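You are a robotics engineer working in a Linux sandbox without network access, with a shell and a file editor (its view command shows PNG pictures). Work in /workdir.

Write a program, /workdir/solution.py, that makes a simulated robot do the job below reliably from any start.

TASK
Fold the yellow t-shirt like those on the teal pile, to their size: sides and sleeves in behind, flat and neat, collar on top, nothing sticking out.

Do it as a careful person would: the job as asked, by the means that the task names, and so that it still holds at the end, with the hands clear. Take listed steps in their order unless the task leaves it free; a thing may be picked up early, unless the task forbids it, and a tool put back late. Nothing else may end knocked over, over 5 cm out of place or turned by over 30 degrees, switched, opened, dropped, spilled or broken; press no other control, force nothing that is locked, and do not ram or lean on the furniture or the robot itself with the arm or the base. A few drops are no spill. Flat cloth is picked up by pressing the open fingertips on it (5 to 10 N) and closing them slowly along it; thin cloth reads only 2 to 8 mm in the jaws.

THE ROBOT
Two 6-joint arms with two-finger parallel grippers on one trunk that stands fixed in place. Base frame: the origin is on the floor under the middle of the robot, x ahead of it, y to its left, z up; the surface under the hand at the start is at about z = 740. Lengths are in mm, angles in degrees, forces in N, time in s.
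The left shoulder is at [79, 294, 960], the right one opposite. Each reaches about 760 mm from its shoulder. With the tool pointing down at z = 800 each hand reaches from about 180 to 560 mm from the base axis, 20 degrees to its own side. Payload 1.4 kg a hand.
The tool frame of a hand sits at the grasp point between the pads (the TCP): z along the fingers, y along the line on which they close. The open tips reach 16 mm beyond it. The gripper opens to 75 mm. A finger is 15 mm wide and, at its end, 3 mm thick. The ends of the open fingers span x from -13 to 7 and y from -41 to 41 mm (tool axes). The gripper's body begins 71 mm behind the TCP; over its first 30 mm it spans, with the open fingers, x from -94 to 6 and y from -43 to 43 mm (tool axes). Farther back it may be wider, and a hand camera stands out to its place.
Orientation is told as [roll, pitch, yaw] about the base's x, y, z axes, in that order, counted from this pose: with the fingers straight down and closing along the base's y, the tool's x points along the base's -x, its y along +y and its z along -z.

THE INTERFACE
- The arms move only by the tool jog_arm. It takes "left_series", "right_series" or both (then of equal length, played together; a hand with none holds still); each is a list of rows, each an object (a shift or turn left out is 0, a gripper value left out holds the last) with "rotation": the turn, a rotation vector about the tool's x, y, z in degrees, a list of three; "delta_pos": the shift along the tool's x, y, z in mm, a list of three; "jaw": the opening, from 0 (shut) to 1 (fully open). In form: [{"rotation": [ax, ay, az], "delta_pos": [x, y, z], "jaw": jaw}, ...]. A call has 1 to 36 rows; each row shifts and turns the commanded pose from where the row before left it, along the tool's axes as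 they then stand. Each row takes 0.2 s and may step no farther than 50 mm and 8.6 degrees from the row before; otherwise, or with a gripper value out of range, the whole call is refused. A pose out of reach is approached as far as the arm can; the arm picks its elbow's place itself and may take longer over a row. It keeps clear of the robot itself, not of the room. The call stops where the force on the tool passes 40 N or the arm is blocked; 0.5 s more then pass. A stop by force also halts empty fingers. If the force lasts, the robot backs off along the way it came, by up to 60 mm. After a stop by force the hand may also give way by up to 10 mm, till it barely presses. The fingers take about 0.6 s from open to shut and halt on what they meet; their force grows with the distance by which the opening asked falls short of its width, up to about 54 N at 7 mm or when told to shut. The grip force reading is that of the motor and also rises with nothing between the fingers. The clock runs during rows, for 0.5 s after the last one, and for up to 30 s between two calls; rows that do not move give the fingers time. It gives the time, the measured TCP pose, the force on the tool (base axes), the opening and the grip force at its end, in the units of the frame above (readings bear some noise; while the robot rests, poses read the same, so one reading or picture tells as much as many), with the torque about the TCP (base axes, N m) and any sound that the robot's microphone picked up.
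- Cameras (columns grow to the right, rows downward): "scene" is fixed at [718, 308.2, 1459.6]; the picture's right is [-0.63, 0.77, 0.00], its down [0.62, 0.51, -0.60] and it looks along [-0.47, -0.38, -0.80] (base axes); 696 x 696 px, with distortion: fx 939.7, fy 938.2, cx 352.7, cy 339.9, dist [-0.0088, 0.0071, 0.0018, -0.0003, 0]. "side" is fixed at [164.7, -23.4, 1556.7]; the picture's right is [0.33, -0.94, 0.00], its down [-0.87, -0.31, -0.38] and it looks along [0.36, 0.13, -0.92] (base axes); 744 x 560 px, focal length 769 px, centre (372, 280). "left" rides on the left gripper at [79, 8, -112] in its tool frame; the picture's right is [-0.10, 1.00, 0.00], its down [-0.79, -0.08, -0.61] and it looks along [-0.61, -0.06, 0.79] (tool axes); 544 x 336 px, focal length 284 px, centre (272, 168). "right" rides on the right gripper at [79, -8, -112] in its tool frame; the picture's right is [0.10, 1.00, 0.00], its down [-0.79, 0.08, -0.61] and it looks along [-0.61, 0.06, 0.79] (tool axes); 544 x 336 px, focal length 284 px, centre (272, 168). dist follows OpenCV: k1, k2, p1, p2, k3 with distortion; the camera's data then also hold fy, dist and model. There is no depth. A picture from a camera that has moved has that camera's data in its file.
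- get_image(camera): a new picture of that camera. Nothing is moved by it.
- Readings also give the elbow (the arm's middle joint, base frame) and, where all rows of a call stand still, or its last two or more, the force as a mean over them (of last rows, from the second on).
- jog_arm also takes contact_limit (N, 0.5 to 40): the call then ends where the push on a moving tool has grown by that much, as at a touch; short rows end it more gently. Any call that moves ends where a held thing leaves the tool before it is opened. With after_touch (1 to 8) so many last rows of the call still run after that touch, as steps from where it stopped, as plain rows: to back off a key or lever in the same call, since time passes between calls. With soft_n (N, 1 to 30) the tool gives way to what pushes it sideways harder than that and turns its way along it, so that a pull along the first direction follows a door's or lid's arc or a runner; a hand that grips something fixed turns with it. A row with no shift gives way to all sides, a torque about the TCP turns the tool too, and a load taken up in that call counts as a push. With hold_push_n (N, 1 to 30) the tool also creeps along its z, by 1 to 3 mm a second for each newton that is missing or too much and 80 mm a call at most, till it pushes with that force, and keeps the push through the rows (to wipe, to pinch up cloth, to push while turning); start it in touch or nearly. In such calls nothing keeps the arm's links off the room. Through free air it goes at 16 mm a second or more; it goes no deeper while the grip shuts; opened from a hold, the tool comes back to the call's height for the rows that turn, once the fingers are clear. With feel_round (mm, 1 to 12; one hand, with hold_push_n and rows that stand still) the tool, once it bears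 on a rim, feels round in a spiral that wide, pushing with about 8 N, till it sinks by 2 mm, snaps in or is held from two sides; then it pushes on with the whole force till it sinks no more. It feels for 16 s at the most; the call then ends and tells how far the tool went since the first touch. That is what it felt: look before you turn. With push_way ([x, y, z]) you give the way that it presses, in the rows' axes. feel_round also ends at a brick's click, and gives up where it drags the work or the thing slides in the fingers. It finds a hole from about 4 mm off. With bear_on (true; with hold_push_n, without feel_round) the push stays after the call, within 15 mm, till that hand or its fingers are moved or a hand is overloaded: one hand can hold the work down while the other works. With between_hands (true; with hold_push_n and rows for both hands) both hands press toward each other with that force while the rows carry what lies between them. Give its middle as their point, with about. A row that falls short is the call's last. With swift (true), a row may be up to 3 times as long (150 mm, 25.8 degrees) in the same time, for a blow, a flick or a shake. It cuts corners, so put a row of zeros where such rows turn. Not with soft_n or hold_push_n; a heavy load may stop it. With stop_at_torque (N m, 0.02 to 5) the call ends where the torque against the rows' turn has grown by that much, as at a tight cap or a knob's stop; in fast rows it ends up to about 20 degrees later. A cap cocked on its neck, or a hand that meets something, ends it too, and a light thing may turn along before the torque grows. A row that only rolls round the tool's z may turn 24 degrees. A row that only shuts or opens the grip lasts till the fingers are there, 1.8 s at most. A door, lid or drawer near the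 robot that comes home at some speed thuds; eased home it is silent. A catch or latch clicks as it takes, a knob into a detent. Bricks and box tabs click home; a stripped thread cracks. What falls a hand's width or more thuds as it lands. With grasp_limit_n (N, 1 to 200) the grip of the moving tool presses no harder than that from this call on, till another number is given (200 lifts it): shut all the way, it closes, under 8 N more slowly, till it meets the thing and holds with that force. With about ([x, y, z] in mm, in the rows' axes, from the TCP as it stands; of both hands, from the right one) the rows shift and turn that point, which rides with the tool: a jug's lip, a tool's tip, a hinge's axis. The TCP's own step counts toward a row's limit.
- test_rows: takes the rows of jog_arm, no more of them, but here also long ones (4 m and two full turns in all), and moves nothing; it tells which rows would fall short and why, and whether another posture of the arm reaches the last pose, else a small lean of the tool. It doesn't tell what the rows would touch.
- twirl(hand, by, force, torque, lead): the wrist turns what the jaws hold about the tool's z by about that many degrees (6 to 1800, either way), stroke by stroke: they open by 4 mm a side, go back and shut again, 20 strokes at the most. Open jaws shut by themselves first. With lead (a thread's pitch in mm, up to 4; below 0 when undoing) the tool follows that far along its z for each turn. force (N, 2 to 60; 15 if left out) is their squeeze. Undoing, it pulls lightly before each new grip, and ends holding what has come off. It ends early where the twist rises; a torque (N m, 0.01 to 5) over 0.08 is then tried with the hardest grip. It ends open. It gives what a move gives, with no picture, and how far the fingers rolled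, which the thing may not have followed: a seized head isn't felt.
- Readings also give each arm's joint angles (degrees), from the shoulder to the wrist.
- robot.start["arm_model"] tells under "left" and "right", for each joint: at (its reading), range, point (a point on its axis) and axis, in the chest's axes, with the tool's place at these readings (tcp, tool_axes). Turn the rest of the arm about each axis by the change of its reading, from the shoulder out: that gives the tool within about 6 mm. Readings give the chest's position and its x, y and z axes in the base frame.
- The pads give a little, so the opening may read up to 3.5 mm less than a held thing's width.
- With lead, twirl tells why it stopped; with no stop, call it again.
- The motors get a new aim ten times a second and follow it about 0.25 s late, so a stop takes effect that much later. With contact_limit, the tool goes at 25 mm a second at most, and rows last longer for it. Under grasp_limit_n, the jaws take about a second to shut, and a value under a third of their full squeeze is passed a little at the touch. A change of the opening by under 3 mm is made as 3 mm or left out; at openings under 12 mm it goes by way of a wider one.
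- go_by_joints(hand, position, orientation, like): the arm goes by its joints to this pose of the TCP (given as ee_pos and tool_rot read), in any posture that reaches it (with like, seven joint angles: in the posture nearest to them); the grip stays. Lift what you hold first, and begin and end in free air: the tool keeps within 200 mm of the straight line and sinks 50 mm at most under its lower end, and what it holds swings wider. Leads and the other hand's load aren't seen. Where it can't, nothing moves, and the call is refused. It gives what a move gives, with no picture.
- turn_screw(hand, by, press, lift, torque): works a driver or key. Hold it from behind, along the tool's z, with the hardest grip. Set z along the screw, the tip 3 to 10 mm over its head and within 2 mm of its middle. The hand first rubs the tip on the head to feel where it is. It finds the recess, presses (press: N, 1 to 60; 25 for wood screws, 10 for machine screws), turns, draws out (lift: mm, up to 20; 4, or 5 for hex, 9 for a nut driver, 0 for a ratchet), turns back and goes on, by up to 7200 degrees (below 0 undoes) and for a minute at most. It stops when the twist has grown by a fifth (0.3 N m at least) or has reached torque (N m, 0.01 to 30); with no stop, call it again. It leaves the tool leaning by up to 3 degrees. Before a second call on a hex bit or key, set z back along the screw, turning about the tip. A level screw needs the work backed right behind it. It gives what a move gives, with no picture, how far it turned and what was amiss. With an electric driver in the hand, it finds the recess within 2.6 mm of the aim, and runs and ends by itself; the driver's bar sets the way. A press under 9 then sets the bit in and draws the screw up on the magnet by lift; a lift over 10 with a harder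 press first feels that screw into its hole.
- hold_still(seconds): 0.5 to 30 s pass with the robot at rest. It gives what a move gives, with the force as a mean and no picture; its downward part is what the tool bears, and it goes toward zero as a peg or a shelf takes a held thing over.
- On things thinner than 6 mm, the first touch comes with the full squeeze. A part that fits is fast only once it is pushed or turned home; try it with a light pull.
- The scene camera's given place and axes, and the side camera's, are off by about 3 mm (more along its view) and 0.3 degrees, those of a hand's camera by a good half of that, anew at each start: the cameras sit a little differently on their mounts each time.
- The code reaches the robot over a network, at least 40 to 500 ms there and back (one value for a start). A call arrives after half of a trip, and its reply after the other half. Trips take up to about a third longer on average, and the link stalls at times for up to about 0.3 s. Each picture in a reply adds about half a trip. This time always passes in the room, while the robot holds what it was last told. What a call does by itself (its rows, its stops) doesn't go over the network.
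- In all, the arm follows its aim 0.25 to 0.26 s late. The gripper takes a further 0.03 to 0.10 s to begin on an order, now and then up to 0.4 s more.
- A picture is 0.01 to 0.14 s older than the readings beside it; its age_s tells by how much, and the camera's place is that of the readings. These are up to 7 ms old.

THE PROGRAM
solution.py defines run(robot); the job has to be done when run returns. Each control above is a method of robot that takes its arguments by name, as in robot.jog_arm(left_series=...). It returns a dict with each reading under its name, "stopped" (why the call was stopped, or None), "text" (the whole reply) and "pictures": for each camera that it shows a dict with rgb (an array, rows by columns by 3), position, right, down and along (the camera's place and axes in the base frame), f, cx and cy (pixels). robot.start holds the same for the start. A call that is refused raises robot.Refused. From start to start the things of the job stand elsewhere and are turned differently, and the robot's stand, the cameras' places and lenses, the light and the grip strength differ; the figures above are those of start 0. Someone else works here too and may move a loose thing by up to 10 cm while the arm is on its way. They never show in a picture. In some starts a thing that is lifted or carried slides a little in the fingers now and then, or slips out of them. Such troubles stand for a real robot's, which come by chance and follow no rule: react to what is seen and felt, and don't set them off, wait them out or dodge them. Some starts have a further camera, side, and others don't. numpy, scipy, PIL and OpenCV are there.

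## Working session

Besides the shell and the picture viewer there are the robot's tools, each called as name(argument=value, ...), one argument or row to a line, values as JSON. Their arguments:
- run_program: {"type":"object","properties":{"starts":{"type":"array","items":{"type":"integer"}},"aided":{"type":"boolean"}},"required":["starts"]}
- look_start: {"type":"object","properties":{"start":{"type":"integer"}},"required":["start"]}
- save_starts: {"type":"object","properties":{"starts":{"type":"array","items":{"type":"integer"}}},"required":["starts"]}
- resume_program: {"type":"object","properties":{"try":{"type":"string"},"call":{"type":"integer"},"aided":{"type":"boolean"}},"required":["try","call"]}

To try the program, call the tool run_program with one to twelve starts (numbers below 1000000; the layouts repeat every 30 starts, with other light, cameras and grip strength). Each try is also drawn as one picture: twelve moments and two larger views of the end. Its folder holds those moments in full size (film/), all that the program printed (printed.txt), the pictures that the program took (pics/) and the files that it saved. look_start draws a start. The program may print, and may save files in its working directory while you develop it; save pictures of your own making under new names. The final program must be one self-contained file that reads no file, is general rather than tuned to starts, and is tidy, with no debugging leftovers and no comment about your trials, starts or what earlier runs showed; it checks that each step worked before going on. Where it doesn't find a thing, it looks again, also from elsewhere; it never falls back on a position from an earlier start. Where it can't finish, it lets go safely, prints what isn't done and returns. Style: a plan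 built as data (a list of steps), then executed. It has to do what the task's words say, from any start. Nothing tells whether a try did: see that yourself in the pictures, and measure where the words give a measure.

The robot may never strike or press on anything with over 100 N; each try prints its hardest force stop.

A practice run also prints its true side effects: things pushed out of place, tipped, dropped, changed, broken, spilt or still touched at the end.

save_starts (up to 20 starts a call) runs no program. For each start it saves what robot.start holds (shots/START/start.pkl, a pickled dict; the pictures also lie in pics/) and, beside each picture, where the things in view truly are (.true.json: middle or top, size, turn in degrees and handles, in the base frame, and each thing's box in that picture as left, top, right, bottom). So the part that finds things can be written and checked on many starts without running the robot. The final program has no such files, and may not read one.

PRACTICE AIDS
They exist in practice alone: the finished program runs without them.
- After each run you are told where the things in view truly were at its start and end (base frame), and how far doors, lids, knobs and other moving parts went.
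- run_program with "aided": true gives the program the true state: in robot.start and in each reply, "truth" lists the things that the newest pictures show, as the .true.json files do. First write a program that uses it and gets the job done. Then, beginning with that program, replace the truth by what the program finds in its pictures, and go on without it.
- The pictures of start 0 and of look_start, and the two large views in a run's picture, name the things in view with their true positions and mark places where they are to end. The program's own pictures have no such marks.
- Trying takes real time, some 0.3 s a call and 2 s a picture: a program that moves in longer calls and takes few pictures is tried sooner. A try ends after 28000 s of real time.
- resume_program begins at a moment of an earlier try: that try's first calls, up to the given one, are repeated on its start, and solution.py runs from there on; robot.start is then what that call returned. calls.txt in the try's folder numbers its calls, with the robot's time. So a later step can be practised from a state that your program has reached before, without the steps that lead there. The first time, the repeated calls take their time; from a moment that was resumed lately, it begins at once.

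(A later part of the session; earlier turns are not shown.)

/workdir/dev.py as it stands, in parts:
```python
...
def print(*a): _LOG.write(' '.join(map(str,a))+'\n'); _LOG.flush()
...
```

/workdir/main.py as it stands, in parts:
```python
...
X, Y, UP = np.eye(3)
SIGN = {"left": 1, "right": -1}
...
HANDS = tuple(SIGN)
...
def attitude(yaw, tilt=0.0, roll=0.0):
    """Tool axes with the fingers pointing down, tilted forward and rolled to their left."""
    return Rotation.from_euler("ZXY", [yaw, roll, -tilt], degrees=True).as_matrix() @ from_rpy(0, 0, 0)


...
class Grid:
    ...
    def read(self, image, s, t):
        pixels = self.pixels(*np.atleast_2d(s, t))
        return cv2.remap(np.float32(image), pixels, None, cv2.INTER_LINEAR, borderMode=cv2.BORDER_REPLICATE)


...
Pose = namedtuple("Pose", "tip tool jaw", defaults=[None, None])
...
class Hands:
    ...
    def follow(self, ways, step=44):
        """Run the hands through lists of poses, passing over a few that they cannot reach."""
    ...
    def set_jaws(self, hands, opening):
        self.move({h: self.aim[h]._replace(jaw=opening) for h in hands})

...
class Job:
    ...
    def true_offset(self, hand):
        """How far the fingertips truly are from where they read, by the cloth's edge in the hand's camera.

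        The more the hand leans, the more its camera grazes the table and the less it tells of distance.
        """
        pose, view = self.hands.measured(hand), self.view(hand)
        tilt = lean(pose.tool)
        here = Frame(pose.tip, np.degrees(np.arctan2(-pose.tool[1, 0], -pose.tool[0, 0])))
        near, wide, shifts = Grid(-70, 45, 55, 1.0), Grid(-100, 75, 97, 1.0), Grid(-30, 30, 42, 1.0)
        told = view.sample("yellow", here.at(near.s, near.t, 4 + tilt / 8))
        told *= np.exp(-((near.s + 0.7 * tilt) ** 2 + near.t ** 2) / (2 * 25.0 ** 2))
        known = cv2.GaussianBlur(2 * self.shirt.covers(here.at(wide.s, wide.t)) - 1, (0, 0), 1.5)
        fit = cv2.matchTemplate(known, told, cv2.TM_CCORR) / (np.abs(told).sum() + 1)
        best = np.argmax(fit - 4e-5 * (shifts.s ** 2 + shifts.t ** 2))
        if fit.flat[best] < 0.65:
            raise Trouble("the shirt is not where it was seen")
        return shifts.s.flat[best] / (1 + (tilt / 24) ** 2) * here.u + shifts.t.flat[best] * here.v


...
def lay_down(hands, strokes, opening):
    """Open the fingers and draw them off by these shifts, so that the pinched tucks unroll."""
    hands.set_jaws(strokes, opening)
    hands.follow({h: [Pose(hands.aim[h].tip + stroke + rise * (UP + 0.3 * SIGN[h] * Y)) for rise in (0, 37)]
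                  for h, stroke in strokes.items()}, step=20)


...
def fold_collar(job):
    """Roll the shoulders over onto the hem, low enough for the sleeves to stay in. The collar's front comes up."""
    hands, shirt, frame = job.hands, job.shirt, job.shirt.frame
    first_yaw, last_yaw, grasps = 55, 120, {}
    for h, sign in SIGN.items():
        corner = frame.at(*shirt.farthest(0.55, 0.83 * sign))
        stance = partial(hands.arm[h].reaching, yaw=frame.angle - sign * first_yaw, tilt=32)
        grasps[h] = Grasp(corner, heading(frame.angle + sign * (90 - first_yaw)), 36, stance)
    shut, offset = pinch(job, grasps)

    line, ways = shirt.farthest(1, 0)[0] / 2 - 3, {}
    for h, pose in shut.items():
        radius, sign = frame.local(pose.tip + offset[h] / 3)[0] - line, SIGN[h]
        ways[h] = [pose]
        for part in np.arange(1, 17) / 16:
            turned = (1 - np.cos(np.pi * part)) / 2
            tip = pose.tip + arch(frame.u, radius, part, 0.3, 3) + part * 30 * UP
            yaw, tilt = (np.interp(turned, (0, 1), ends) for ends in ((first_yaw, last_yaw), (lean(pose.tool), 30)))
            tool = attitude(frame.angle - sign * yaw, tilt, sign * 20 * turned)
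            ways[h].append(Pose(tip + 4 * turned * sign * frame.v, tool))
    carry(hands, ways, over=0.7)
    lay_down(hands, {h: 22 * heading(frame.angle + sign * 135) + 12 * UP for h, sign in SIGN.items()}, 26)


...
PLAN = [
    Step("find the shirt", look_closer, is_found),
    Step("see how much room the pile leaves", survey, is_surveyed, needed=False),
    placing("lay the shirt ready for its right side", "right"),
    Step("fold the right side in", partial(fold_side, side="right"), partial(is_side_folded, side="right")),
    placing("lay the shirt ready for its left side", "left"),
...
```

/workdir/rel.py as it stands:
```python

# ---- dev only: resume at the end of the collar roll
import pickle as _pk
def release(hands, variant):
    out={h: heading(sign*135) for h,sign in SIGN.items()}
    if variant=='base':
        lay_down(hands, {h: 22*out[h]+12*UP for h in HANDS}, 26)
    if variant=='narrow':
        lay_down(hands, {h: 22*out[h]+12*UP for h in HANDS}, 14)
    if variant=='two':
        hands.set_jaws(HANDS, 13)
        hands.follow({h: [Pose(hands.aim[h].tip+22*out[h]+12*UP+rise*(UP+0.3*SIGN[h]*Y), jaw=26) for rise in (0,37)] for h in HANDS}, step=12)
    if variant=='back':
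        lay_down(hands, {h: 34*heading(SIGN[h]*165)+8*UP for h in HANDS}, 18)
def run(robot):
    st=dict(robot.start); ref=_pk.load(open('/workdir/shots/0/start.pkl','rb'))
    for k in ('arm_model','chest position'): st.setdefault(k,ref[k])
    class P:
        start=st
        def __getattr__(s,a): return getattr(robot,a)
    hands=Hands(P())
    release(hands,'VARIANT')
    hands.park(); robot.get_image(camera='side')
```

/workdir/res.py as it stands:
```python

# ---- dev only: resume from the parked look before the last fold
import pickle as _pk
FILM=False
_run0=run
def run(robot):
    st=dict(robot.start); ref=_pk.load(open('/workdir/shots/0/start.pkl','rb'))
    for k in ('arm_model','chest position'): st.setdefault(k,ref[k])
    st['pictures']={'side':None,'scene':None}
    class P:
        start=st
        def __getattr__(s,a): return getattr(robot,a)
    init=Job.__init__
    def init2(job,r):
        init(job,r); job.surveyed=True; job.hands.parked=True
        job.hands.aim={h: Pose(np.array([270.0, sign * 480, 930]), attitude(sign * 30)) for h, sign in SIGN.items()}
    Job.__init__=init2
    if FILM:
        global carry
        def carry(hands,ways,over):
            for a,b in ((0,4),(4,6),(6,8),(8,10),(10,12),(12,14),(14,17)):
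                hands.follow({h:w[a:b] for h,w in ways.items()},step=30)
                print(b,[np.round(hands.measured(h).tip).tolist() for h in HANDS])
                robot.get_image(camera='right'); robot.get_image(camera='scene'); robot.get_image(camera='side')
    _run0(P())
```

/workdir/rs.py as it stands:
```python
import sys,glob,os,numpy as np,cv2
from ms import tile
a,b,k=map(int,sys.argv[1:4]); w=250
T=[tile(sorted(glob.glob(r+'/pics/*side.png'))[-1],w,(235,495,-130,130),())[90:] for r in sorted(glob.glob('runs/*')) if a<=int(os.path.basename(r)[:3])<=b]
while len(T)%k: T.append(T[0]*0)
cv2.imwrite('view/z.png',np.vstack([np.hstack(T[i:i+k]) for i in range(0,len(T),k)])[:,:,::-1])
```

View /workdir/view/z.png

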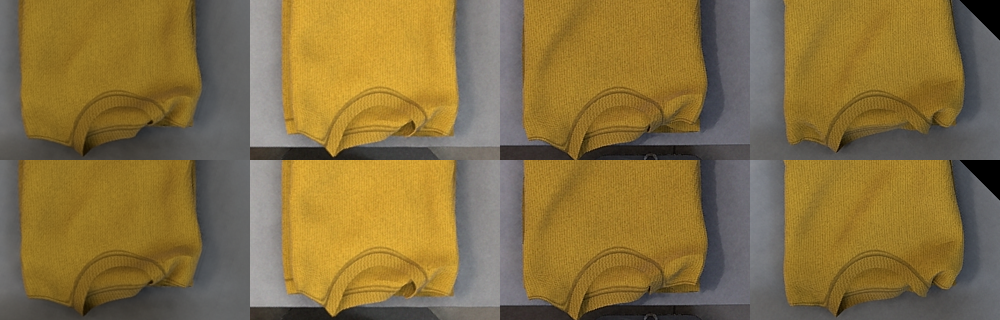

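```bash
cd /workdir && python3 - <<'E'
s=open('rel.py').read()
s=s.replace("def run(robot):","""    a=dict(hands.aim); std={h: 22*out[h]+12*UP for h in HANDS}
    if variant=='spread':
        hands.follow({h:[Pose(a[h].tip+12*SIGN[h]*Y),Pose(a[h].tip+12*SIGN[h]*Y),Pose(a[h].tip)] for h in HANDS},step=10)
        lay_down(hands,std,26)
    if variant=='turn':
        hands.follow({h:[Pose(a[h].tip+4*UP,attitude(-SIGN[h]*135,30,SIGN[h]*42))] for h in HANDS})
        print(hands.reading['text'][:300] if 'reach' in hands.reading['text'] else '')
        lay_down(hands,std,26)
    if variant=='brush':
        hands.set_jaws(HANDS,26)
        hands.follow({h:[Pose(a[h].tip+14*UP),Pose(a[h].tip+14*UP+22*X-10*SIGN[h]*Y),Pose(a[h].tip-8*UP+22*X-10*SIGN[h]*Y),Pose(a[h].tip-12*UP-36*X-8*SIGN[h]*Y),Pose(a[h].tip+40*UP-36*X+10*SIGN[h]*Y)] for h in HANDS},step=15)
def run(robot):""")
s=s.replace("release(hands,'VARIANT')","q=open('/workdir/queue.txt').read().split(); open('/workdir/queue.txt','w').write(' '.join(q[1:])); print(q[0]); release(hands,q[0])")
open('rel.py','w').write(s)
E
cat main.py rel.py > solution.py; echo back back spread spread turn turn brush brush > queue.txt
```

```text
(no output)
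```

resume_program(
  try="038_start700274",
  call=65,
)

```text
start 700274: the program ran to its end; ended at 116 s after 4 calls; force stops 0; side effects: none; picture: runs/052_start700274/film.png
truly, at the start (base frame, mm): yellow t-shirt middle [430.0, 53.0, 742.0], its own corners (two of the hem, then the upper outer ends) [[211.0, -78.0, 742.0], [240.0, 222.0, 742.0], [552.0, 272.0, 743.0], [508.0, -186.0, 743.0]], the middle of its top edge [609.0, 35.0, 742.0], 100% lying open; folded teal t-shirt middle [324.0, -381.0, 770.0], turned -103.0 degrees; folded teal t-shirt middle [328.0, -377.0, 750.0], turned -105.0 degrees
truly, at the end (base frame, mm): yellow t-shirt middle [349.0, 13.0, 753.0], its own corners (two of the hem, then the upper outer ends) [[273.0, -14.0, 756.0], [279.0, 58.0, 751.0], [313.0, -12.0, 748.0], [306.0, 45.0, 754.0]], the middle of its top edge [257.0, -4.0, 754.0], 28% lying open; folded teal t-shirt middle [324.0, -381.0, 770.0], turned -103.0 degrees; folded teal t-shirt middle [328.0, -377.0, 750.0], turned -105.0 degrees; glazed lid middle [364.0, 545.0, 758.0], turned 0.0 degrees
back
```

resume_program(
  try="039_start700522",
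  call=65,
)

```text
start 700522: the program ran to its end; ended at 118 s after 4 calls; force stops 0; side effects: none; picture: runs/053_start700522/film.png
truly, at the start (base frame, mm): yellow t-shirt middle [510.0, 91.0, 742.0], its own corners (two of the hem, then the upper outer ends) [[332.0, -91.0, 742.0], [283.0, 206.0, 742.0], [572.0, 334.0, 743.0], [647.0, -120.0, 743.0]], the middle of its top edge [687.0, 120.0, 742.0], 100% lying open; folded teal t-shirt middle [412.0, -283.0, 770.0], turned -84.0 degrees; folded teal t-shirt middle [418.0, -275.0, 750.0], turned -87.0 degrees
truly, at the end (base frame, mm): yellow t-shirt middle [349.0, 9.0, 753.0], its own corners (two of the hem, then the upper outer ends) [[267.0, -34.0, 755.0], [272.0, 59.0, 749.0], [307.0, -17.0, 745.0], [317.0, 37.0, 754.0]], the middle of its top edge [254.0, 0.0, 752.0], 29% lying open; folded teal t-shirt middle [412.0, -283.0, 770.0], turned -84.0 degrees; glazed lid middle [464.0, 595.0, 758.0], turned 0.0 degrees; folded teal t-shirt middle [418.0, -275.0, 750.0], turned -87.0 degrees
back
```

resume_program(
  try="038_start700274",
  call=65,
)

```text
start 700274: the program ran to its end; ended at 114 s after 5 calls; force stops 0; side effects: none; picture: runs/054_start700274/film.png
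truly, at the start (base frame, mm): yellow t-shirt middle [430.0, 53.0, 742.0], its own corners (two of the hem, then the upper outer ends) [[211.0, -78.0, 742.0], [240.0, 222.0, 742.0], [552.0, 272.0, 743.0], [508.0, -186.0, 743.0]], the middle of its top edge [609.0, 35.0, 742.0], 100% lying open; folded teal t-shirt middle [324.0, -381.0, 770.0], turned -103.0 degrees; folded teal t-shirt middle [328.0, -377.0, 750.0], turned -105.0 degrees
truly, at the end (base frame, mm): yellow t-shirt middle [349.0, 13.0, 753.0], its own corners (two of the hem, then the upper outer ends) [[273.0, -15.0, 758.0], [278.0, 58.0, 753.0], [312.0, -11.0, 747.0], [305.0, 45.0, 755.0]], the middle of its top edge [258.0, -4.0, 749.0], 28% lying open; folded teal t-shirt middle [324.0, -381.0, 770.0], turned -103.0 degrees; folded teal t-shirt middle [328.0, -377.0, 750.0], turned -105.0 degrees; glazed lid middle [364.0, 545.0, 758.0], turned 0.0 degrees
spread
```

resume_program(
  try="039_start700522",
  call=65,
)

```text
start 700522: the program ran to its end; ended at 120 s after 5 calls; force stops 0; side effects: none; picture: runs/055_start700522/film.png
truly, at the start (base frame, mm): yellow t-shirt middle [510.0, 91.0, 742.0], its own corners (two of the hem, then the upper outer ends) [[332.0, -91.0, 742.0], [283.0, 206.0, 742.0], [572.0, 334.0, 743.0], [647.0, -120.0, 743.0]], the middle of its top edge [687.0, 120.0, 742.0], 100% lying open; folded teal t-shirt middle [412.0, -283.0, 770.0], turned -84.0 degrees; folded teal t-shirt middle [418.0, -275.0, 750.0], turned -87.0 degrees
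truly, at the end (base frame, mm): yellow t-shirt middle [349.0, 10.0, 753.0], its own corners (two of the hem, then the upper outer ends) [[266.0, -39.0, 751.0], [271.0, 59.0, 749.0], [305.0, -15.0, 745.0], [316.0, 37.0, 754.0]], the middle of its top edge [258.0, 0.0, 745.0], 28% lying open; folded teal t-shirt middle [412.0, -283.0, 770.0], turned -84.0 degrees; glazed lid middle [464.0, 595.0, 758.0], turned 0.0 degrees; folded teal t-shirt middle [418.0, -275.0, 750.0], turned -87.0 degrees
spread
```

resume_program(
  try="038_start700274",
  call=65,
)

```text
start 700274: the program ran to its end; ended at 114 s after 5 calls; force stops 0; side effects: none; picture: runs/056_start700274/film.png
truly, at the start (base frame, mm): yellow t-shirt middle [430.0, 53.0, 742.0], its own corners (two of the hem, then the upper outer ends) [[211.0, -78.0, 742.0], [240.0, 222.0, 742.0], [552.0, 272.0, 743.0], [508.0, -186.0, 743.0]], the middle of its top edge [609.0, 35.0, 742.0], 100% lying open; folded teal t-shirt middle [324.0, -381.0, 770.0], turned -103.0 degrees; folded teal t-shirt middle [328.0, -377.0, 750.0], turned -105.0 degrees
truly, at the end (base frame, mm): yellow t-shirt middle [349.0, 13.0, 753.0], its own corners (two of the hem, then the upper outer ends) [[273.0, -14.0, 757.0], [278.0, 58.0, 751.0], [313.0, -12.0, 748.0], [306.0, 45.0, 754.0]], the middle of its top edge [254.0, -5.0, 752.0], 29% lying open; folded teal t-shirt middle [324.0, -381.0, 770.0], turned -103.0 degrees; folded teal t-shirt middle [328.0, -377.0, 750.0], turned -105.0 degrees; glazed lid middle [364.0, 545.0, 758.0], turned 0.0 degrees
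turn
```

resume_program(
  try="039_start700522",
  call=65,
)

```text
start 700522: the program ran to its end; ended at 120 s after 5 calls; force stops 0; side effects: none; picture: runs/057_start700522/film.png
truly, at the start (base frame, mm): yellow t-shirt middle [510.0, 91.0, 742.0], its own corners (two of the hem, then the upper outer ends) [[332.0, -91.0, 742.0], [283.0, 206.0, 742.0], [572.0, 334.0, 743.0], [647.0, -120.0, 743.0]], the middle of its top edge [687.0, 120.0, 742.0], 100% lying open; folded teal t-shirt middle [412.0, -283.0, 770.0], turned -84.0 degrees; folded teal t-shirt middle [418.0, -275.0, 750.0], turned -87.0 degrees
truly, at the end (base frame, mm): yellow t-shirt middle [349.0, 10.0, 753.0], its own corners (two of the hem, then the upper outer ends) [[266.0, -39.0, 751.0], [272.0, 59.0, 749.0], [307.0, -17.0, 745.0], [318.0, 37.0, 754.0]], the middle of its top edge [252.0, 3.0, 752.0], 29% lying open; folded teal t-shirt middle [412.0, -283.0, 770.0], turned -84.0 degrees; glazed lid middle [464.0, 595.0, 758.0], turned 0.0 degrees; folded teal t-shirt middle [418.0, -275.0, 750.0], turned -87.0 degrees
turn
```

resume_program(
  try="038_start700274",
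  call=65,
)

```text
start 700274: the program ran to its end; ended at 114 s after 4 calls; force stops 0; side effects: none; picture: runs/058_start700274/film.png
truly, at the start (base frame, mm): yellow t-shirt middle [430.0, 53.0, 742.0], its own corners (two of the hem, then the upper outer ends) [[211.0, -78.0, 742.0], [240.0, 222.0, 742.0], [552.0, 272.0, 743.0], [508.0, -186.0, 743.0]], the middle of its top edge [609.0, 35.0, 742.0], 100% lying open; folded teal t-shirt middle [324.0, -381.0, 770.0], turned -103.0 degrees; folded teal t-shirt middle [328.0, -377.0, 750.0], turned -105.0 degrees
truly, at the end (base frame, mm): yellow t-shirt middle [347.0, 13.0, 752.0], its own corners (two of the hem, then the upper outer ends) [[272.0, -13.0, 756.0], [278.0, 59.0, 750.0], [312.0, -11.0, 748.0], [305.0, 45.0, 754.0]], the middle of its top edge [247.0, -1.0, 742.0], 30% lying open; folded teal t-shirt middle [324.0, -381.0, 770.0], turned -103.0 degrees; folded teal t-shirt middle [328.0, -377.0, 750.0], turned -105.0 degrees; glazed lid middle [364.0, 545.0, 758.0], turned 0.0 degrees
brush
```

resume_program(
  try="039_start700522",
  call=65,
)

```text
start 700522: the program ran to its end; ended at 120 s after 4 calls; force stops 0; side effects: none; picture: runs/059_start700522/film.png
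truly, at the start (base frame, mm): yellow t-shirt middle [510.0, 91.0, 742.0], its own corners (two of the hem, then the upper outer ends) [[332.0, -91.0, 742.0], [283.0, 206.0, 742.0], [572.0, 334.0, 743.0], [647.0, -120.0, 743.0]], the middle of its top edge [687.0, 120.0, 742.0], 100% lying open; folded teal t-shirt middle [412.0, -283.0, 770.0], turned -84.0 degrees; folded teal t-shirt middle [418.0, -275.0, 750.0], turned -87.0 degrees
truly, at the end (base frame, mm): yellow t-shirt middle [324.0, -2.0, 752.0], its own corners (two of the hem, then the upper outer ends) [[233.0, -29.0, 746.0], [260.0, 63.0, 748.0], [280.0, -18.0, 745.0], [297.0, 31.0, 754.0]], the middle of its top edge [228.0, 9.0, 742.0], 29% lying open; folded teal t-shirt middle [412.0, -283.0, 770.0], turned -84.0 degrees; glazed lid middle [464.0, 595.0, 758.0], turned 0.0 degrees; folded teal t-shirt middle [418.0, -275.0, 750.0], turned -87.0 degrees
brush
```

```bash
cd /workdir && sed -i 's/w=250/w=400/; s/\[90:\]/[170:]/' rs.py && python3 rs.py 52 59 4
```

```text
(no output)
```

View /workdir/view/z.png

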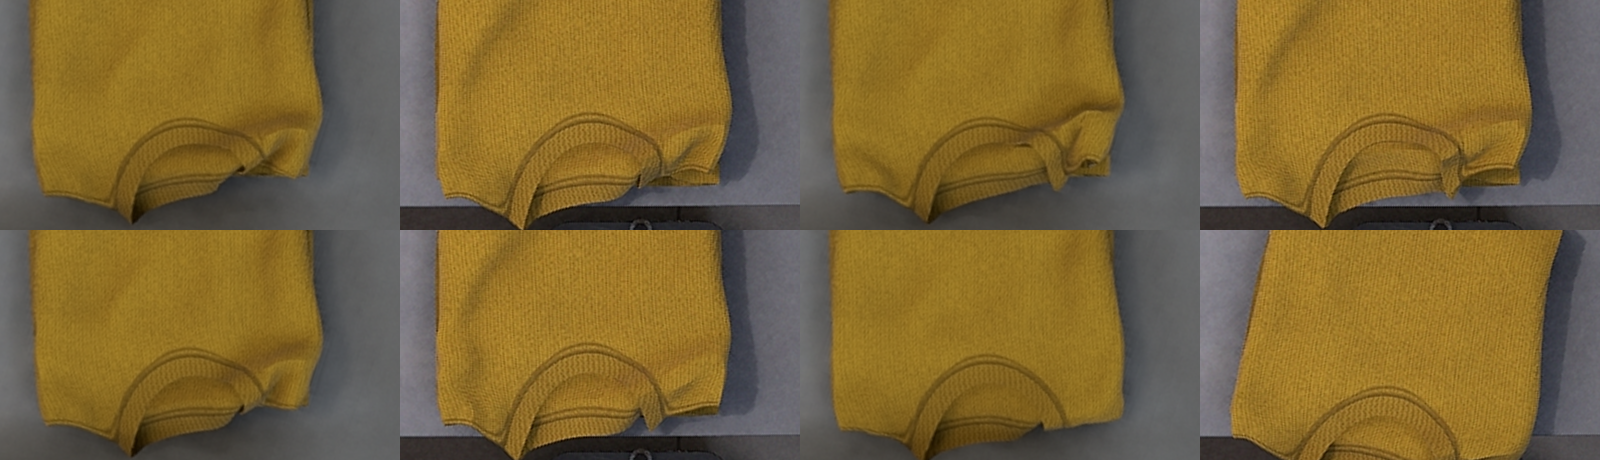

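```bash
cd /workdir && python3 - <<'E'
m=open('main.py').read()
m=m.replace("(90 - first_yaw)), 36, stance)","(90 - first_yaw)), INSET, stance)").replace("part * 30 * UP","part * ENDZ * UP").replace("[0] / 2 - 3, {}","[0] / 2 - BACK, {}")
r=open('res.py').read().replace("    _run0(P())","    q=open('/workdir/queue.txt').read().split(); open('/workdir/queue.txt','w').write(' '.join(q[1:])); print(q[0]); exec(q[0],globals())\n    if STOP: del PLAN[8:]\n    _run0(P())").replace("FILM=False","FILM=False; INSET=36; ENDZ=30; BACK=3; STOP=True")
open('solution.py','w').write(m+r)
E
echo INSET=36 INSET=36 INSET=36 INSET=36 INSET=29 INSET=29 INSET=29 INSET=29 > queue.txt
```

```text
(no output)
```

resume_program(
  try="038_start700274",
  call=51,
)

```text
start 700274: the program ran to its end; ended at 120 s after 23 calls; force stops 0; side effects: none; picture: runs/060_start700274/film.png
truly, at the start (base frame, mm): yellow t-shirt middle [430.0, 53.0, 742.0], its own corners (two of the hem, then the upper outer ends) [[211.0, -78.0, 742.0], [240.0, 222.0, 742.0], [552.0, 272.0, 743.0], [508.0, -186.0, 743.0]], the middle of its top edge [609.0, 35.0, 742.0], 100% lying open; folded teal t-shirt middle [324.0, -381.0, 770.0], turned -103.0 degrees; folded teal t-shirt middle [328.0, -377.0, 750.0], turned -105.0 degrees
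truly, at the end (base frame, mm): yellow t-shirt middle [350.0, 12.0, 753.0], its own corners (two of the hem, then the upper outer ends) [[268.0, -16.0, 756.0], [274.0, 60.0, 752.0], [317.0, -9.0, 745.0], [306.0, 40.0, 752.0]], the middle of its top edge [262.0, -6.0, 758.0], 28% lying open; folded teal t-shirt middle [324.0, -381.0, 770.0], turned -103.0 degrees; folded teal t-shirt middle [328.0, -377.0, 750.0], turned -105.0 degrees; glazed lid middle [364.0, 545.0, 758.0], turned 0.0 degrees
INSET=36
The shirt is folded to about 191 x 188 mm.
```

resume_program(
  try="038_start700336",
  call=51,
)

```text
start 700336: the program ran to its end; ended at 135 s after 19 calls; force stops 0; side effects: none; picture: runs/061_start700336/film.png
truly, at the start (base frame, mm): yellow t-shirt middle [525.0, 110.0, 742.0], its own corners (two of the hem, then the upper outer ends) [[329.0, -52.0, 742.0], [312.0, 249.0, 742.0], [612.0, 346.0, 743.0], [639.0, -114.0, 743.0]], the middle of its top edge [705.0, 121.0, 742.0], 100% lying open; folded teal t-shirt middle [537.0, -263.0, 770.0], turned -93.0 degrees; folded teal t-shirt middle [542.0, -258.0, 750.0], turned -95.0 degrees
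truly, at the end (base frame, mm): yellow t-shirt middle [354.0, 6.0, 753.0], its own corners (two of the hem, then the upper outer ends) [[274.0, -18.0, 755.0], [276.0, 53.0, 752.0], [354.0, -3.0, 745.0], [313.0, 50.0, 758.0]], the middle of its top edge [256.0, -4.0, 745.0], 28% lying open; glazed lid middle [464.0, 645.0, 758.0], turned 0.0 degrees; folded teal t-shirt middle [537.0, -263.0, 770.0], turned -93.0 degrees; folded teal t-shirt middle [542.0, -258.0, 750.0], turned -95.0 degrees
INSET=36
The shirt is folded to about 199 x 180 mm.
```

resume_program(
  try="039_start700522",
  call=51,
)

```text
start 700522: the program ran to its end; ended at 124 s after 27 calls; force stops 0; side effects: none; picture: runs/062_start700522/film.png
truly, at the start (base frame, mm): yellow t-shirt middle [510.0, 91.0, 742.0], its own corners (two of the hem, then the upper outer ends) [[332.0, -91.0, 742.0], [283.0, 206.0, 742.0], [572.0, 334.0, 743.0], [647.0, -120.0, 743.0]], the middle of its top edge [687.0, 120.0, 742.0], 100% lying open; folded teal t-shirt middle [412.0, -283.0, 770.0], turned -84.0 degrees; folded teal t-shirt middle [418.0, -275.0, 750.0], turned -87.0 degrees
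truly, at the end (base frame, mm): yellow t-shirt middle [351.0, 9.0, 753.0], its own corners (two of the hem, then the upper outer ends) [[273.0, -38.0, 756.0], [274.0, 53.0, 749.0], [314.0, -9.0, 745.0], [316.0, 38.0, 754.0]], the middle of its top edge [252.0, 9.0, 742.0], 30% lying open; folded teal t-shirt middle [412.0, -283.0, 770.0], turned -84.0 degrees; glazed lid middle [464.0, 595.0, 758.0], turned 0.0 degrees; folded teal t-shirt middle [418.0, -275.0, 750.0], turned -87.0 degrees
INSET=36
The shirt is folded to about 202 x 191 mm.
```

resume_program(
  try="039_start700646",
  call=43,
)

```text
start 700646: the program ran to its end; ended at 109 s after 19 calls; force stops 0; side effects: none; picture: runs/063_start700646/film.png
truly, at the start (base frame, mm): yellow t-shirt middle [382.0, 84.0, 742.0], its own corners (two of the hem, then the upper outer ends) [[189.0, -82.0, 742.0], [166.0, 219.0, 742.0], [465.0, 322.0, 743.0], [500.0, -137.0, 743.0]], the middle of its top edge [561.0, 98.0, 742.0], 100% lying open; folded teal t-shirt middle [328.0, -318.0, 770.0], turned -100.0 degrees; folded teal t-shirt middle [333.0, -314.0, 750.0], turned -102.0 degrees
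truly, at the end (base frame, mm): yellow t-shirt middle [348.0, 3.0, 753.0], its own corners (two of the hem, then the upper outer ends) [[275.0, -37.0, 749.0], [269.0, 37.0, 750.0], [314.0, -28.0, 747.0], [310.0, 30.0, 757.0]], the middle of its top edge [251.0, -3.0, 742.0], 29% lying open; glazed lid middle [314.0, 595.0, 758.0], turned 0.0 degrees; folded teal t-shirt middle [328.0, -318.0, 770.0], turned -100.0 degrees; folded teal t-shirt middle [333.0, -314.0, 750.0], turned -102.0 degrees
INSET=36
The shirt is folded to about 199 x 185 mm.
```

resume_program(
  try="038_start700274",
  call=51,
)

```text
start 700274: the program ran to its end; ended at 112 s after 19 calls; force stops 0; side effects: none; picture: runs/064_start700274/film.png
truly, at the start (base frame, mm): yellow t-shirt middle [430.0, 53.0, 742.0], its own corners (two of the hem, then the upper outer ends) [[211.0, -78.0, 742.0], [240.0, 222.0, 742.0], [552.0, 272.0, 743.0], [508.0, -186.0, 743.0]], the middle of its top edge [609.0, 35.0, 742.0], 100% lying open; folded teal t-shirt middle [324.0, -381.0, 770.0], turned -103.0 degrees; folded teal t-shirt middle [328.0, -377.0, 750.0], turned -105.0 degrees
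truly, at the end (base frame, mm): yellow t-shirt middle [348.0, 8.0, 752.0], its own corners (two of the hem, then the upper outer ends) [[268.0, -15.0, 757.0], [276.0, 57.0, 751.0], [307.0, -26.0, 752.0], [309.0, 47.0, 753.0]], the middle of its top edge [251.0, -8.0, 744.0], 29% lying open; folded teal t-shirt middle [324.0, -381.0, 770.0], turned -103.0 degrees; folded teal t-shirt middle [328.0, -377.0, 750.0], turned -105.0 degrees; glazed lid middle [364.0, 545.0, 758.0], turned 0.0 degrees
INSET=29
The shirt is folded to about 203 x 185 mm.
```

resume_program(
  try="038_start700336",
  call=51,
)

```text
start 700336: the program ran to its end; ended at 134 s after 19 calls; force stops 0; side effects: none; picture: runs/065_start700336/film.png
truly, at the start (base frame, mm): yellow t-shirt middle [525.0, 110.0, 742.0], its own corners (two of the hem, then the upper outer ends) [[329.0, -52.0, 742.0], [312.0, 249.0, 742.0], [612.0, 346.0, 743.0], [639.0, -114.0, 743.0]], the middle of its top edge [705.0, 121.0, 742.0], 100% lying open; folded teal t-shirt middle [537.0, -263.0, 770.0], turned -93.0 degrees; folded teal t-shirt middle [542.0, -258.0, 750.0], turned -95.0 degrees
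truly, at the end (base frame, mm): yellow t-shirt middle [347.0, 3.0, 753.0], its own corners (two of the hem, then the upper outer ends) [[263.0, -17.0, 755.0], [266.0, 54.0, 752.0], [317.0, -31.0, 753.0], [311.0, 49.0, 755.0]], the middle of its top edge [250.0, -8.0, 752.0], 29% lying open; glazed lid middle [464.0, 645.0, 758.0], turned 0.0 degrees; folded teal t-shirt middle [537.0, -263.0, 770.0], turned -93.0 degrees; folded teal t-shirt middle [542.0, -258.0, 750.0], turned -95.0 degrees
INSET=29
The shirt is folded to about 196 x 183 mm.
```

resume_program(
  try="039_start700522",
  call=51,
)

```text
start 700522: the program ran to its end; ended at 120 s after 27 calls; force stops 0; side effects: none; picture: runs/066_start700522/film.png
truly, at the start (base frame, mm): yellow t-shirt middle [510.0, 91.0, 742.0], its own corners (two of the hem, then the upper outer ends) [[332.0, -91.0, 742.0], [283.0, 206.0, 742.0], [572.0, 334.0, 743.0], [647.0, -120.0, 743.0]], the middle of its top edge [687.0, 120.0, 742.0], 100% lying open; folded teal t-shirt middle [412.0, -283.0, 770.0], turned -84.0 degrees; folded teal t-shirt middle [418.0, -275.0, 750.0], turned -87.0 degrees
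truly, at the end (base frame, mm): yellow t-shirt middle [348.0, 11.0, 753.0], its own corners (two of the hem, then the upper outer ends) [[264.0, -37.0, 756.0], [264.0, 54.0, 750.0], [314.0, -14.0, 745.0], [313.0, 38.0, 753.0]], the middle of its top edge [252.0, 8.0, 747.0], 29% lying open; folded teal t-shirt middle [412.0, -283.0, 770.0], turned -84.0 degrees; glazed lid middle [464.0, 595.0, 758.0], turned 0.0 degrees; folded teal t-shirt middle [418.0, -275.0, 750.0], turned -87.0 degrees
INSET=29
The shirt is folded to about 197 x 190 mm.
```

resume_program(
  try="039_start700646",
  call=43,
)

```text
start 700646: the program ran to its end; ended at 104 s after 19 calls; force stops 0; side effects: none; picture: runs/067_start700646/film.png
truly, at the start (base frame, mm): yellow t-shirt middle [382.0, 84.0, 742.0], its own corners (two of the hem, then the upper outer ends) [[189.0, -82.0, 742.0], [166.0, 219.0, 742.0], [465.0, 322.0, 743.0], [500.0, -137.0, 743.0]], the middle of its top edge [561.0, 98.0, 742.0], 100% lying open; folded teal t-shirt middle [328.0, -318.0, 770.0], turned -100.0 degrees; folded teal t-shirt middle [333.0, -314.0, 750.0], turned -102.0 degrees
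truly, at the end (base frame, mm): yellow t-shirt middle [348.0, 5.0, 753.0], its own corners (two of the hem, then the upper outer ends) [[273.0, -33.0, 750.0], [268.0, 40.0, 749.0], [326.0, -29.0, 751.0], [312.0, 30.0, 758.0]], the middle of its top edge [250.0, -4.0, 742.0], 29% lying open; glazed lid middle [314.0, 595.0, 758.0], turned 0.0 degrees; folded teal t-shirt middle [328.0, -318.0, 770.0], turned -100.0 degrees; folded teal t-shirt middle [333.0, -314.0, 750.0], turned -102.0 degrees
INSET=29
The shirt is folded to about 197 x 186 mm.
```

```bash
cd /workdir && python3 rs.py 60 67 4
```

```text
(no output)
```

View /workdir/view/z.png

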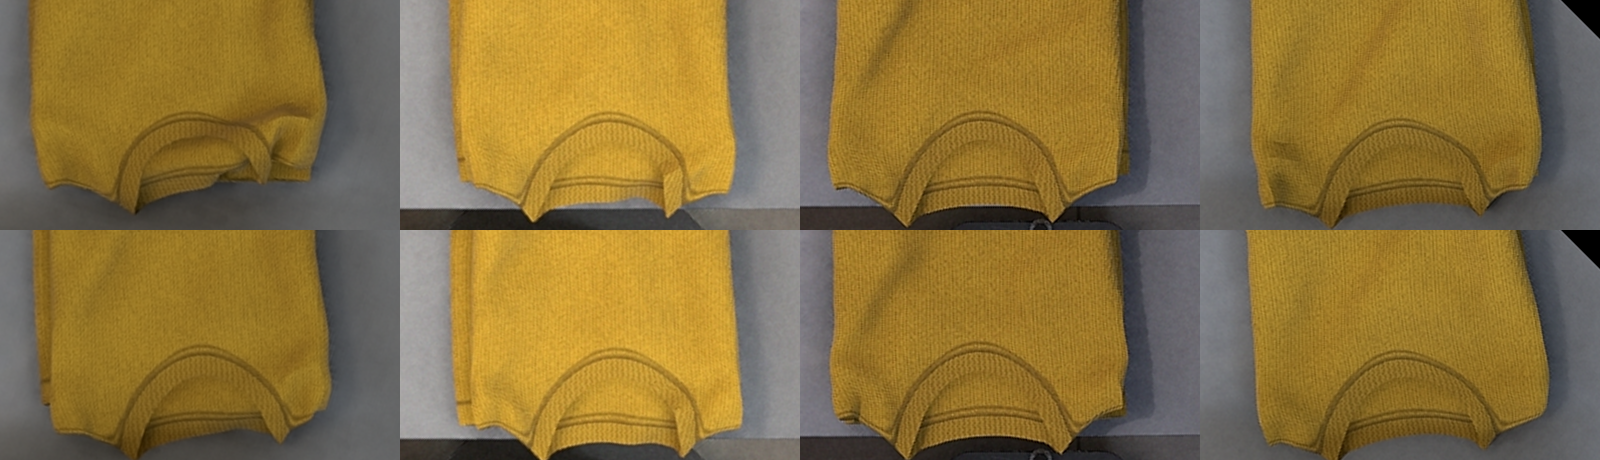

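```bash
cd /workdir && cp main.py main_039.py && python3 - <<'E'
m=open('main.py').read()
a="(90 - first_yaw)), 36, stance)"; assert m.count(a)==1
m=m.replace(a,"(90 - first_yaw)), 30, stance)")
a="        if fit.flat[best] < 0.65:\n"; assert m.count(a)==1
m=m.replace(a,"        if fit.flat[best] < 0.65 or np.mean(told > 0) < 0.02:\n")
open('main.py','w').write(m)
E
cp main.py solution.py; diff main_039.py solution.py; python3 -c "print([800010+31*k for k in range(36)], 800010%30)"
```

```text
521c521
<         if fit.flat[best] < 0.65:
---
>         if fit.flat[best] < 0.65 or np.mean(told > 0) < 0.02:
674c674
<         grasps[h] = Grasp(corner, heading(frame.angle + sign * (90 - first_yaw)), 36, stance)
---
>         grasps[h] = Grasp(corner, heading(frame.angle + sign * (90 - first_yaw)), 30, stance)
[800010, 800041, 800072, 800103, 800134, 800165, 800196, 800227, 800258, 800289, 800320, 800351, 800382, 800413, 800444, 800475, 800506, 800537, 800568, 800599, 800630, 800661, 800692, 800723, 800754, 800785, 800816, 800847, 800878, 800909, 800940, 800971, 801002, 801033, 801064, 801095] 0
```

run_program(
  starts=[800010,800041,800072,800103,800134,800165,800196,800227,800258,800289,800320,800351],
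)

```text
start 800010: the program ran to its end; ended at 222 s after 116 calls; force stops 0; side effects: none; picture: runs/068_start800010/film.png
truly, at the start (base frame, mm): yellow t-shirt middle [558.0, 68.0, 742.0], its own corners (two of the hem, then the upper outer ends) [[360.0, -92.0, 742.0], [346.0, 209.0, 742.0], [648.0, 303.0, 743.0], [670.0, -157.0, 743.0]], the middle of its top edge [738.0, 77.0, 742.0], 100% lying open; folded teal t-shirt middle [542.0, -319.0, 770.0], turned -96.0 degrees; folded teal t-shirt middle [547.0, -315.0, 750.0], turned -98.0 degrees
truly, at the end (base frame, mm): yellow t-shirt middle [386.0, 1.0, 751.0], its own corners (two of the hem, then the upper outer ends) [[307.0, -35.0, 750.0], [317.0, 48.0, 757.0], [364.0, -26.0, 746.0], [340.0, 28.0, 755.0]], the middle of its top edge [291.0, 18.0, 742.0], 29% lying open; glazed lid middle [464.0, 595.0, 758.0], turned 0.0 degrees; folded teal t-shirt middle [542.0, -319.0, 770.0], turned -96.0 degrees; folded teal t-shirt middle [547.0, -315.0, 750.0], turned -98.0 degrees; short divider middle [464.0, 775.0, 770.0], turned 0.0 degrees; divider rack middle [464.0, 775.0, 753.0], turned -90.0 degrees; short divider middle [464.0, 807.0, 770.0], turned 0.0 degrees
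Could not fold the collar end over: stopped in row 11 (right hand): the held thing left the tool; the commanded pose is now the measured one
The shirt is folded to about 197 x 187 mm.

start 800041: the program ran to its end; ended at 173 s after 100 calls; force stops 0; side effects: none; picture: runs/068_start800041/film.png
truly, at the start (base frame, mm): yellow t-shirt middle [504.0, -11.0, 742.0], its own corners (two of the hem, then the upper outer ends) [[283.0, -137.0, 742.0], [317.0, 162.0, 742.0], [630.0, 207.0, 743.0], [578.0, -251.0, 743.0]], the middle of its top edge [683.0, -31.0, 742.0], 100% lying open; folded teal t-shirt middle [386.0, -440.0, 770.0], turned -95.0 degrees; folded teal t-shirt middle [392.0, -436.0, 750.0], turned -97.0 degrees
truly, at the end (base frame, mm): yellow t-shirt middle [387.0, 5.0, 751.0], its own corners (two of the hem, then the upper outer ends) [[309.0, -34.0, 754.0], [307.0, 39.0, 752.0], [339.0, -9.0, 745.0], [354.0, 42.0, 757.0]], the middle of its top edge [295.0, -5.0, 745.0], 29% lying open; folded teal t-shirt middle [386.0, -440.0, 770.0], turned -95.0 degrees; folded teal t-shirt middle [392.0, -436.0, 750.0], turned -97.0 degrees; glazed lid middle [414.0, 495.0, 758.0], turned 0.0 degrees
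The shirt is folded to about 195 x 192 mm.

start 800072: the program ran to its end; ended at 141 s after 79 calls; force stops 0; side effects: none; picture: runs/068_start800072/film.png
truly, at the start (base frame, mm): yellow t-shirt middle [457.0, -52.0, 742.0], its own corners (two of the hem, then the upper outer ends) [[321.0, -267.0, 742.0], [212.0, 14.0, 742.0], [468.0, 199.0, 743.0], [635.0, -230.0, 743.0]], the middle of its top edge [625.0, 13.0, 742.0], 100% lying open; folded teal t-shirt middle [322.0, -465.0, 770.0], turned -76.0 degrees; folded teal t-shirt middle [326.0, -455.0, 750.0], turned -78.0 degrees
truly, at the end (base frame, mm): yellow t-shirt middle [392.0, 4.0, 751.0], its own corners (two of the hem, then the upper outer ends) [[303.0, -30.0, 755.0], [305.0, 37.0, 750.0], [370.0, -25.0, 752.0], [361.0, 46.0, 755.0]], the middle of its top edge [297.0, 1.0, 748.0], 28% lying open; folded teal t-shirt middle [322.0, -465.0, 770.0], turned -76.0 degrees; folded teal t-shirt middle [326.0, -455.0, 750.0], turned -78.0 degrees; glazed lid middle [364.0, 445.0, 758.0], turned 0.0 degrees
The shirt is folded to about 196 x 182 mm.

start 800103: the program ran to its end; ended at 150 s after 87 calls; force stops 0; side effects: none; picture: runs/068_start800103/film.png
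truly, at the start (base frame, mm): yellow t-shirt middle [483.0, 50.0, 742.0], its own corners (two of the hem, then the upper outer ends) [[256.0, -64.0, 742.0], [306.0, 233.0, 742.0], [621.0, 260.0, 743.0], [544.0, -194.0, 743.0]], the middle of its top edge [660.0, 20.0, 742.0], 100% lying open; folded teal t-shirt middle [452.0, -371.0, 770.0], turned -110.0 degrees; folded teal t-shirt middle [455.0, -369.0, 750.0], turned -112.0 degrees; glazed lid middle [414.0, 545.0, 758.0], turned 0.0 degrees
truly, at the end (base frame, mm): yellow t-shirt middle [397.0, -4.0, 751.0], its own corners (two of the hem, then the upper outer ends) [[312.0, -40.0, 751.0], [317.0, 25.0, 750.0], [356.0, -33.0, 749.0], [367.0, 43.0, 756.0]], the middle of its top edge [301.0, -15.0, 744.0], 29% lying open; glazed lid middle [414.0, 545.0, 758.0], turned 0.0 degrees; folded teal t-shirt middle [452.0, -371.0, 770.0], turned -110.0 degrees; folded teal t-shirt middle [455.0, -369.0, 750.0], turned -112.0 degrees
The shirt is folded to about 200 x 184 mm.

start 800134: the program ran to its end; ended at 159 s after 79 calls; force stops 0; side effects: none; picture: runs/068_start800134/film.png
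truly, at the start (base frame, mm): yellow t-shirt middle [465.0, 48.0, 742.0], its own corners (two of the hem, then the upper outer ends) [[239.0, -68.0, 742.0], [286.0, 229.0, 742.0], [601.0, 260.0, 743.0], [528.0, -195.0, 743.0]], the middle of its top edge [643.0, 20.0, 742.0], 100% lying open; folded teal t-shirt middle [443.0, -389.0, 770.0], turned -97.0 degrees; folded teal t-shirt middle [448.0, -384.0, 750.0], turned -99.0 degrees; glazed lid middle [414.0, 545.0, 758.0], turned 0.0 degrees
truly, at the end (base frame, mm): yellow t-shirt middle [396.0, 3.0, 751.0], its own corners (two of the hem, then the upper outer ends) [[306.0, -32.0, 750.0], [310.0, 35.0, 750.0], [355.0, -26.0, 748.0], [372.0, 62.0, 756.0]], the middle of its top edge [301.0, -3.0, 748.0], 28% lying open; glazed lid middle [414.0, 545.0, 758.0], turned 0.0 degrees; folded teal t-shirt middle [443.0, -389.0, 770.0], turned -97.0 degrees; folded teal t-shirt middle [448.0, -384.0, 750.0], turned -99.0 degrees; short divider middle [414.0, 725.0, 770.0], turned 0.0 degrees; divider rack middle [414.0, 725.0, 753.0], turned -90.0 degrees; short divider middle [414.0, 757.0, 770.0], turned 0.0 degrees
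The shirt is folded to about 198 x 182 mm.

start 800165: the program ran to its end; ended at 130 s after 87 calls; force stops 0; side effects: none; picture: runs/068_start800165/film.png
truly, at the start (base frame, mm): yellow t-shirt middle [453.0, -45.0, 742.0], its own corners (two of the hem, then the upper outer ends) [[255.0, -205.0, 742.0], [241.0, 96.0, 742.0], [543.0, 190.0, 743.0], [565.0, -270.0, 743.0]], the middle of its top edge [633.0, -36.0, 742.0], 100% lying open; folded teal t-shirt middle [414.0, -486.0, 770.0], turned -65.0 degrees; folded teal t-shirt middle [416.0, -476.0, 750.0], turned -68.0 degrees
truly, at the end (base frame, mm): yellow t-shirt middle [395.0, 1.0, 750.0], its own corners (two of the hem, then the upper outer ends) [[325.0, -47.0, 749.0], [325.0, 34.0, 749.0], [367.0, -33.0, 745.0], [359.0, 36.0, 754.0]], the middle of its top edge [290.0, 3.0, 742.0], 31% lying open; folded teal t-shirt middle [414.0, -486.0, 770.0], turned -65.0 degrees; folded teal t-shirt middle [416.0, -476.0, 750.0], turned -68.0 degrees; glazed lid middle [414.0, 445.0, 758.0], turned 0.0 degrees
The shirt is folded to about 205 x 191 mm.

start 800196: the program ran to its end; ended at 155 s after 87 calls; force stops 0; side effects: none; picture: runs/068_start800196/film.png
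truly, at the start (base frame, mm): yellow t-shirt middle [494.0, 130.0, 742.0], its own corners (two of the hem, then the upper outer ends) [[294.0, -27.0, 742.0], [284.0, 274.0, 742.0], [587.0, 364.0, 743.0], [602.0, -97.0, 743.0]], the middle of its top edge [674.0, 136.0, 742.0], 100% lying open; folded teal t-shirt middle [409.0, -300.0, 770.0], turned -93.0 degrees; folded teal t-shirt middle [415.0, -296.0, 750.0], turned -95.0 degrees
truly, at the end (base frame, mm): yellow t-shirt middle [394.0, 3.0, 751.0], its own corners (two of the hem, then the upper outer ends) [[312.0, -32.0, 749.0], [306.0, 33.0, 756.0], [360.0, -40.0, 749.0], [363.0, 53.0, 757.0]], the middle of its top edge [300.0, 4.0, 744.0], 27% lying open; folded teal t-shirt middle [409.0, -300.0, 770.0], turned -93.0 degrees; folded teal t-shirt middle [415.0, -296.0, 750.0], turned -95.0 degrees; glazed lid middle [464.0, 645.0, 758.0], turned 0.0 degrees
The shirt is folded to about 196 x 177 mm.

start 800227: the program ran to its end; ended at 190 s after 88 calls; force stops 0; side effects: none; picture: runs/068_start800227/film.png
truly, at the start (base frame, mm): yellow t-shirt middle [426.0, 105.0, 742.0], its own corners (two of the hem, then the upper outer ends) [[222.0, -47.0, 742.0], [220.0, 254.0, 742.0], [525.0, 336.0, 743.0], [528.0, -124.0, 743.0]], the middle of its top edge [606.0, 106.0, 742.0], 100% lying open; folded teal t-shirt middle [375.0, -294.0, 770.0], turned -100.0 degrees; folded teal t-shirt middle [379.0, -290.0, 750.0], turned -103.0 degrees; glazed lid middle [314.0, 645.0, 758.0], turned 0.0 degrees
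truly, at the end (base frame, mm): yellow t-shirt middle [388.0, 2.0, 751.0], its own corners (two of the hem, then the upper outer ends) [[299.0, -25.0, 750.0], [303.0, 32.0, 754.0], [349.0, -40.0, 749.0], [366.0, 48.0, 754.0]], the middle of its top edge [294.0, -5.0, 748.0], 27% lying open; glazed lid middle [314.0, 645.0, 758.0], turned 0.0 degrees; folded teal t-shirt middle [375.0, -294.0, 770.0], turned -100.0 degrees; folded teal t-shirt middle [379.0, -290.0, 750.0], turned -103.0 degrees
The shirt is folded to about 193 x 178 mm.

start 800258: the program ran to its end; ended at 173 s after 96 calls; force stops 0; side effects: none; picture: runs/068_start800258/film.png
truly, at the start (base frame, mm): yellow t-shirt middle [436.0, 58.0, 742.0], its own corners (two of the hem, then the upper outer ends) [[205.0, -49.0, 742.0], [264.0, 246.0, 742.0], [580.0, 264.0, 743.0], [490.0, -188.0, 743.0]], the middle of its top edge [612.0, 23.0, 742.0], 100% lying open; folded teal t-shirt middle [315.0, -343.0, 770.0], turned -113.0 degrees; folded teal t-shirt middle [318.0, -341.0, 750.0], turned -115.0 degrees
truly, at the end (base frame, mm): yellow t-shirt middle [390.0, 3.0, 751.0], its own corners (two of the hem, then the upper outer ends) [[312.0, -14.0, 751.0], [321.0, 52.0, 750.0], [345.0, -20.0, 750.0], [353.0, 42.0, 752.0]], the middle of its top edge [291.0, 1.0, 742.0], 30% lying open; folded teal t-shirt middle [315.0, -343.0, 770.0], turned -113.0 degrees; glazed lid middle [364.0, 545.0, 758.0], turned 0.0 degrees; folded teal t-shirt middle [318.0, -341.0, 750.0], turned -115.0 degrees
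The shirt is folded to about 205 x 192 mm.

start 800289: the program ran to its end; ended at 139 s after 79 calls; force stops 0; side effects: none; picture: runs/068_start800289/film.png
truly, at the start (base frame, mm): yellow t-shirt middle [395.0, 121.0, 742.0], its own corners (two of the hem, then the upper outer ends) [[187.0, -26.0, 742.0], [192.0, 275.0, 742.0], [500.0, 350.0, 743.0], [492.0, -111.0, 743.0]], the middle of its top edge [575.0, 118.0, 742.0], 100% lying open; folded teal t-shirt middle [312.0, -290.0, 770.0], turned -84.0 degrees; folded teal t-shirt middle [318.0, -282.0, 750.0], turned -87.0 degrees
truly, at the end (base frame, mm): yellow t-shirt middle [390.0, 2.0, 751.0], its own corners (two of the hem, then the upper outer ends) [[300.0, -25.0, 749.0], [306.0, 21.0, 749.0], [364.0, -36.0, 749.0], [365.0, 50.0, 755.0]], the middle of its top edge [298.0, 5.0, 748.0], 27% lying open; folded teal t-shirt middle [312.0, -290.0, 770.0], turned -84.0 degrees; folded teal t-shirt middle [318.0, -282.0, 750.0], turned -87.0 degrees; glazed lid middle [364.0, 645.0, 758.0], turned 0.0 degrees; short divider middle [364.0, 825.0, 770.0], turned 0.0 degrees; divider rack middle [364.0, 825.0, 753.0], turned -90.0 degrees; short divider middle [364.0, 857.0, 770.0], turned 0.0 degrees
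The shirt is folded to about 195 x 177 mm.

start 800320: the program ran to its end; ended at 144 s after 79 calls; force stops 0; side effects: none; picture: runs/068_start800320/film.png
truly, at the start (base frame, mm): yellow t-shirt middle [504.0, -48.0, 742.0], its own corners (two of the hem, then the upper outer ends) [[300.0, -200.0, 742.0], [298.0, 102.0, 742.0], [604.0, 183.0, 743.0], [606.0, -278.0, 743.0]], the middle of its top edge [684.0, -47.0, 742.0], 100% lying open; folded teal t-shirt middle [452.0, -461.0, 770.0], turned -88.0 degrees; folded teal t-shirt middle [458.0, -456.0, 750.0], turned -91.0 degrees
truly, at the end (base frame, mm): yellow t-shirt middle [391.0, 5.0, 750.0], its own corners (two of the hem, then the upper outer ends) [[311.0, -29.0, 751.0], [320.0, 45.0, 749.0], [346.0, -8.0, 745.0], [346.0, 39.0, 754.0]], the middle of its top edge [295.0, -9.0, 742.0], 30% lying open; glazed lid middle [414.0, 495.0, 758.0], turned 0.0 degrees; folded teal t-shirt middle [452.0, -461.0, 770.0], turned -88.0 degrees; folded teal t-shirt middle [458.0, -456.0, 750.0], turned -91.0 degrees; divider rack middle [414.0, 675.0, 753.0], turned -90.0 degrees
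The shirt is folded to about 203 x 195 mm.

start 800351: the program ran to its end; ended at 140 s after 79 calls; force stops 0; side effects: none; picture: runs/068_start800351/film.png
truly, at the start (base frame, mm): yellow t-shirt middle [452.0, -12.0, 742.0], its own corners (two of the hem, then the upper outer ends) [[291.0, -209.0, 742.0], [216.0, 83.0, 742.0], [492.0, 236.0, 743.0], [607.0, -210.0, 743.0]], the middle of its top edge [626.0, 33.0, 742.0], 100% lying open; folded teal t-shirt middle [364.0, -448.0, 770.0], turned -86.0 degrees; folded teal t-shirt middle [370.0, -442.0, 750.0], turned -89.0 degrees
truly, at the end (base frame, mm): yellow t-shirt middle [395.0, 12.0, 751.0], its own corners (two of the hem, then the upper outer ends) [[309.0, -22.0, 754.0], [313.0, 45.0, 749.0], [358.0, -14.0, 746.0], [359.0, 53.0, 759.0]], the middle of its top edge [298.0, 9.0, 744.0], 29% lying open; folded teal t-shirt middle [364.0, -448.0, 770.0], turned -86.0 degrees; glazed lid middle [364.0, 495.0, 758.0], turned 0.0 degrees; folded teal t-shirt middle [370.0, -442.0, 750.0], turned -89.0 degrees; short divider middle [364.0, 675.0, 770.0], turned 0.0 degrees; divider rack middle [364.0, 675.0, 753.0], turned -90.0 degrees; short divider middle [364.0, 707.0, 770.0], turned 0.0 degrees
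The shirt is folded to about 199 x 190 mm.
```

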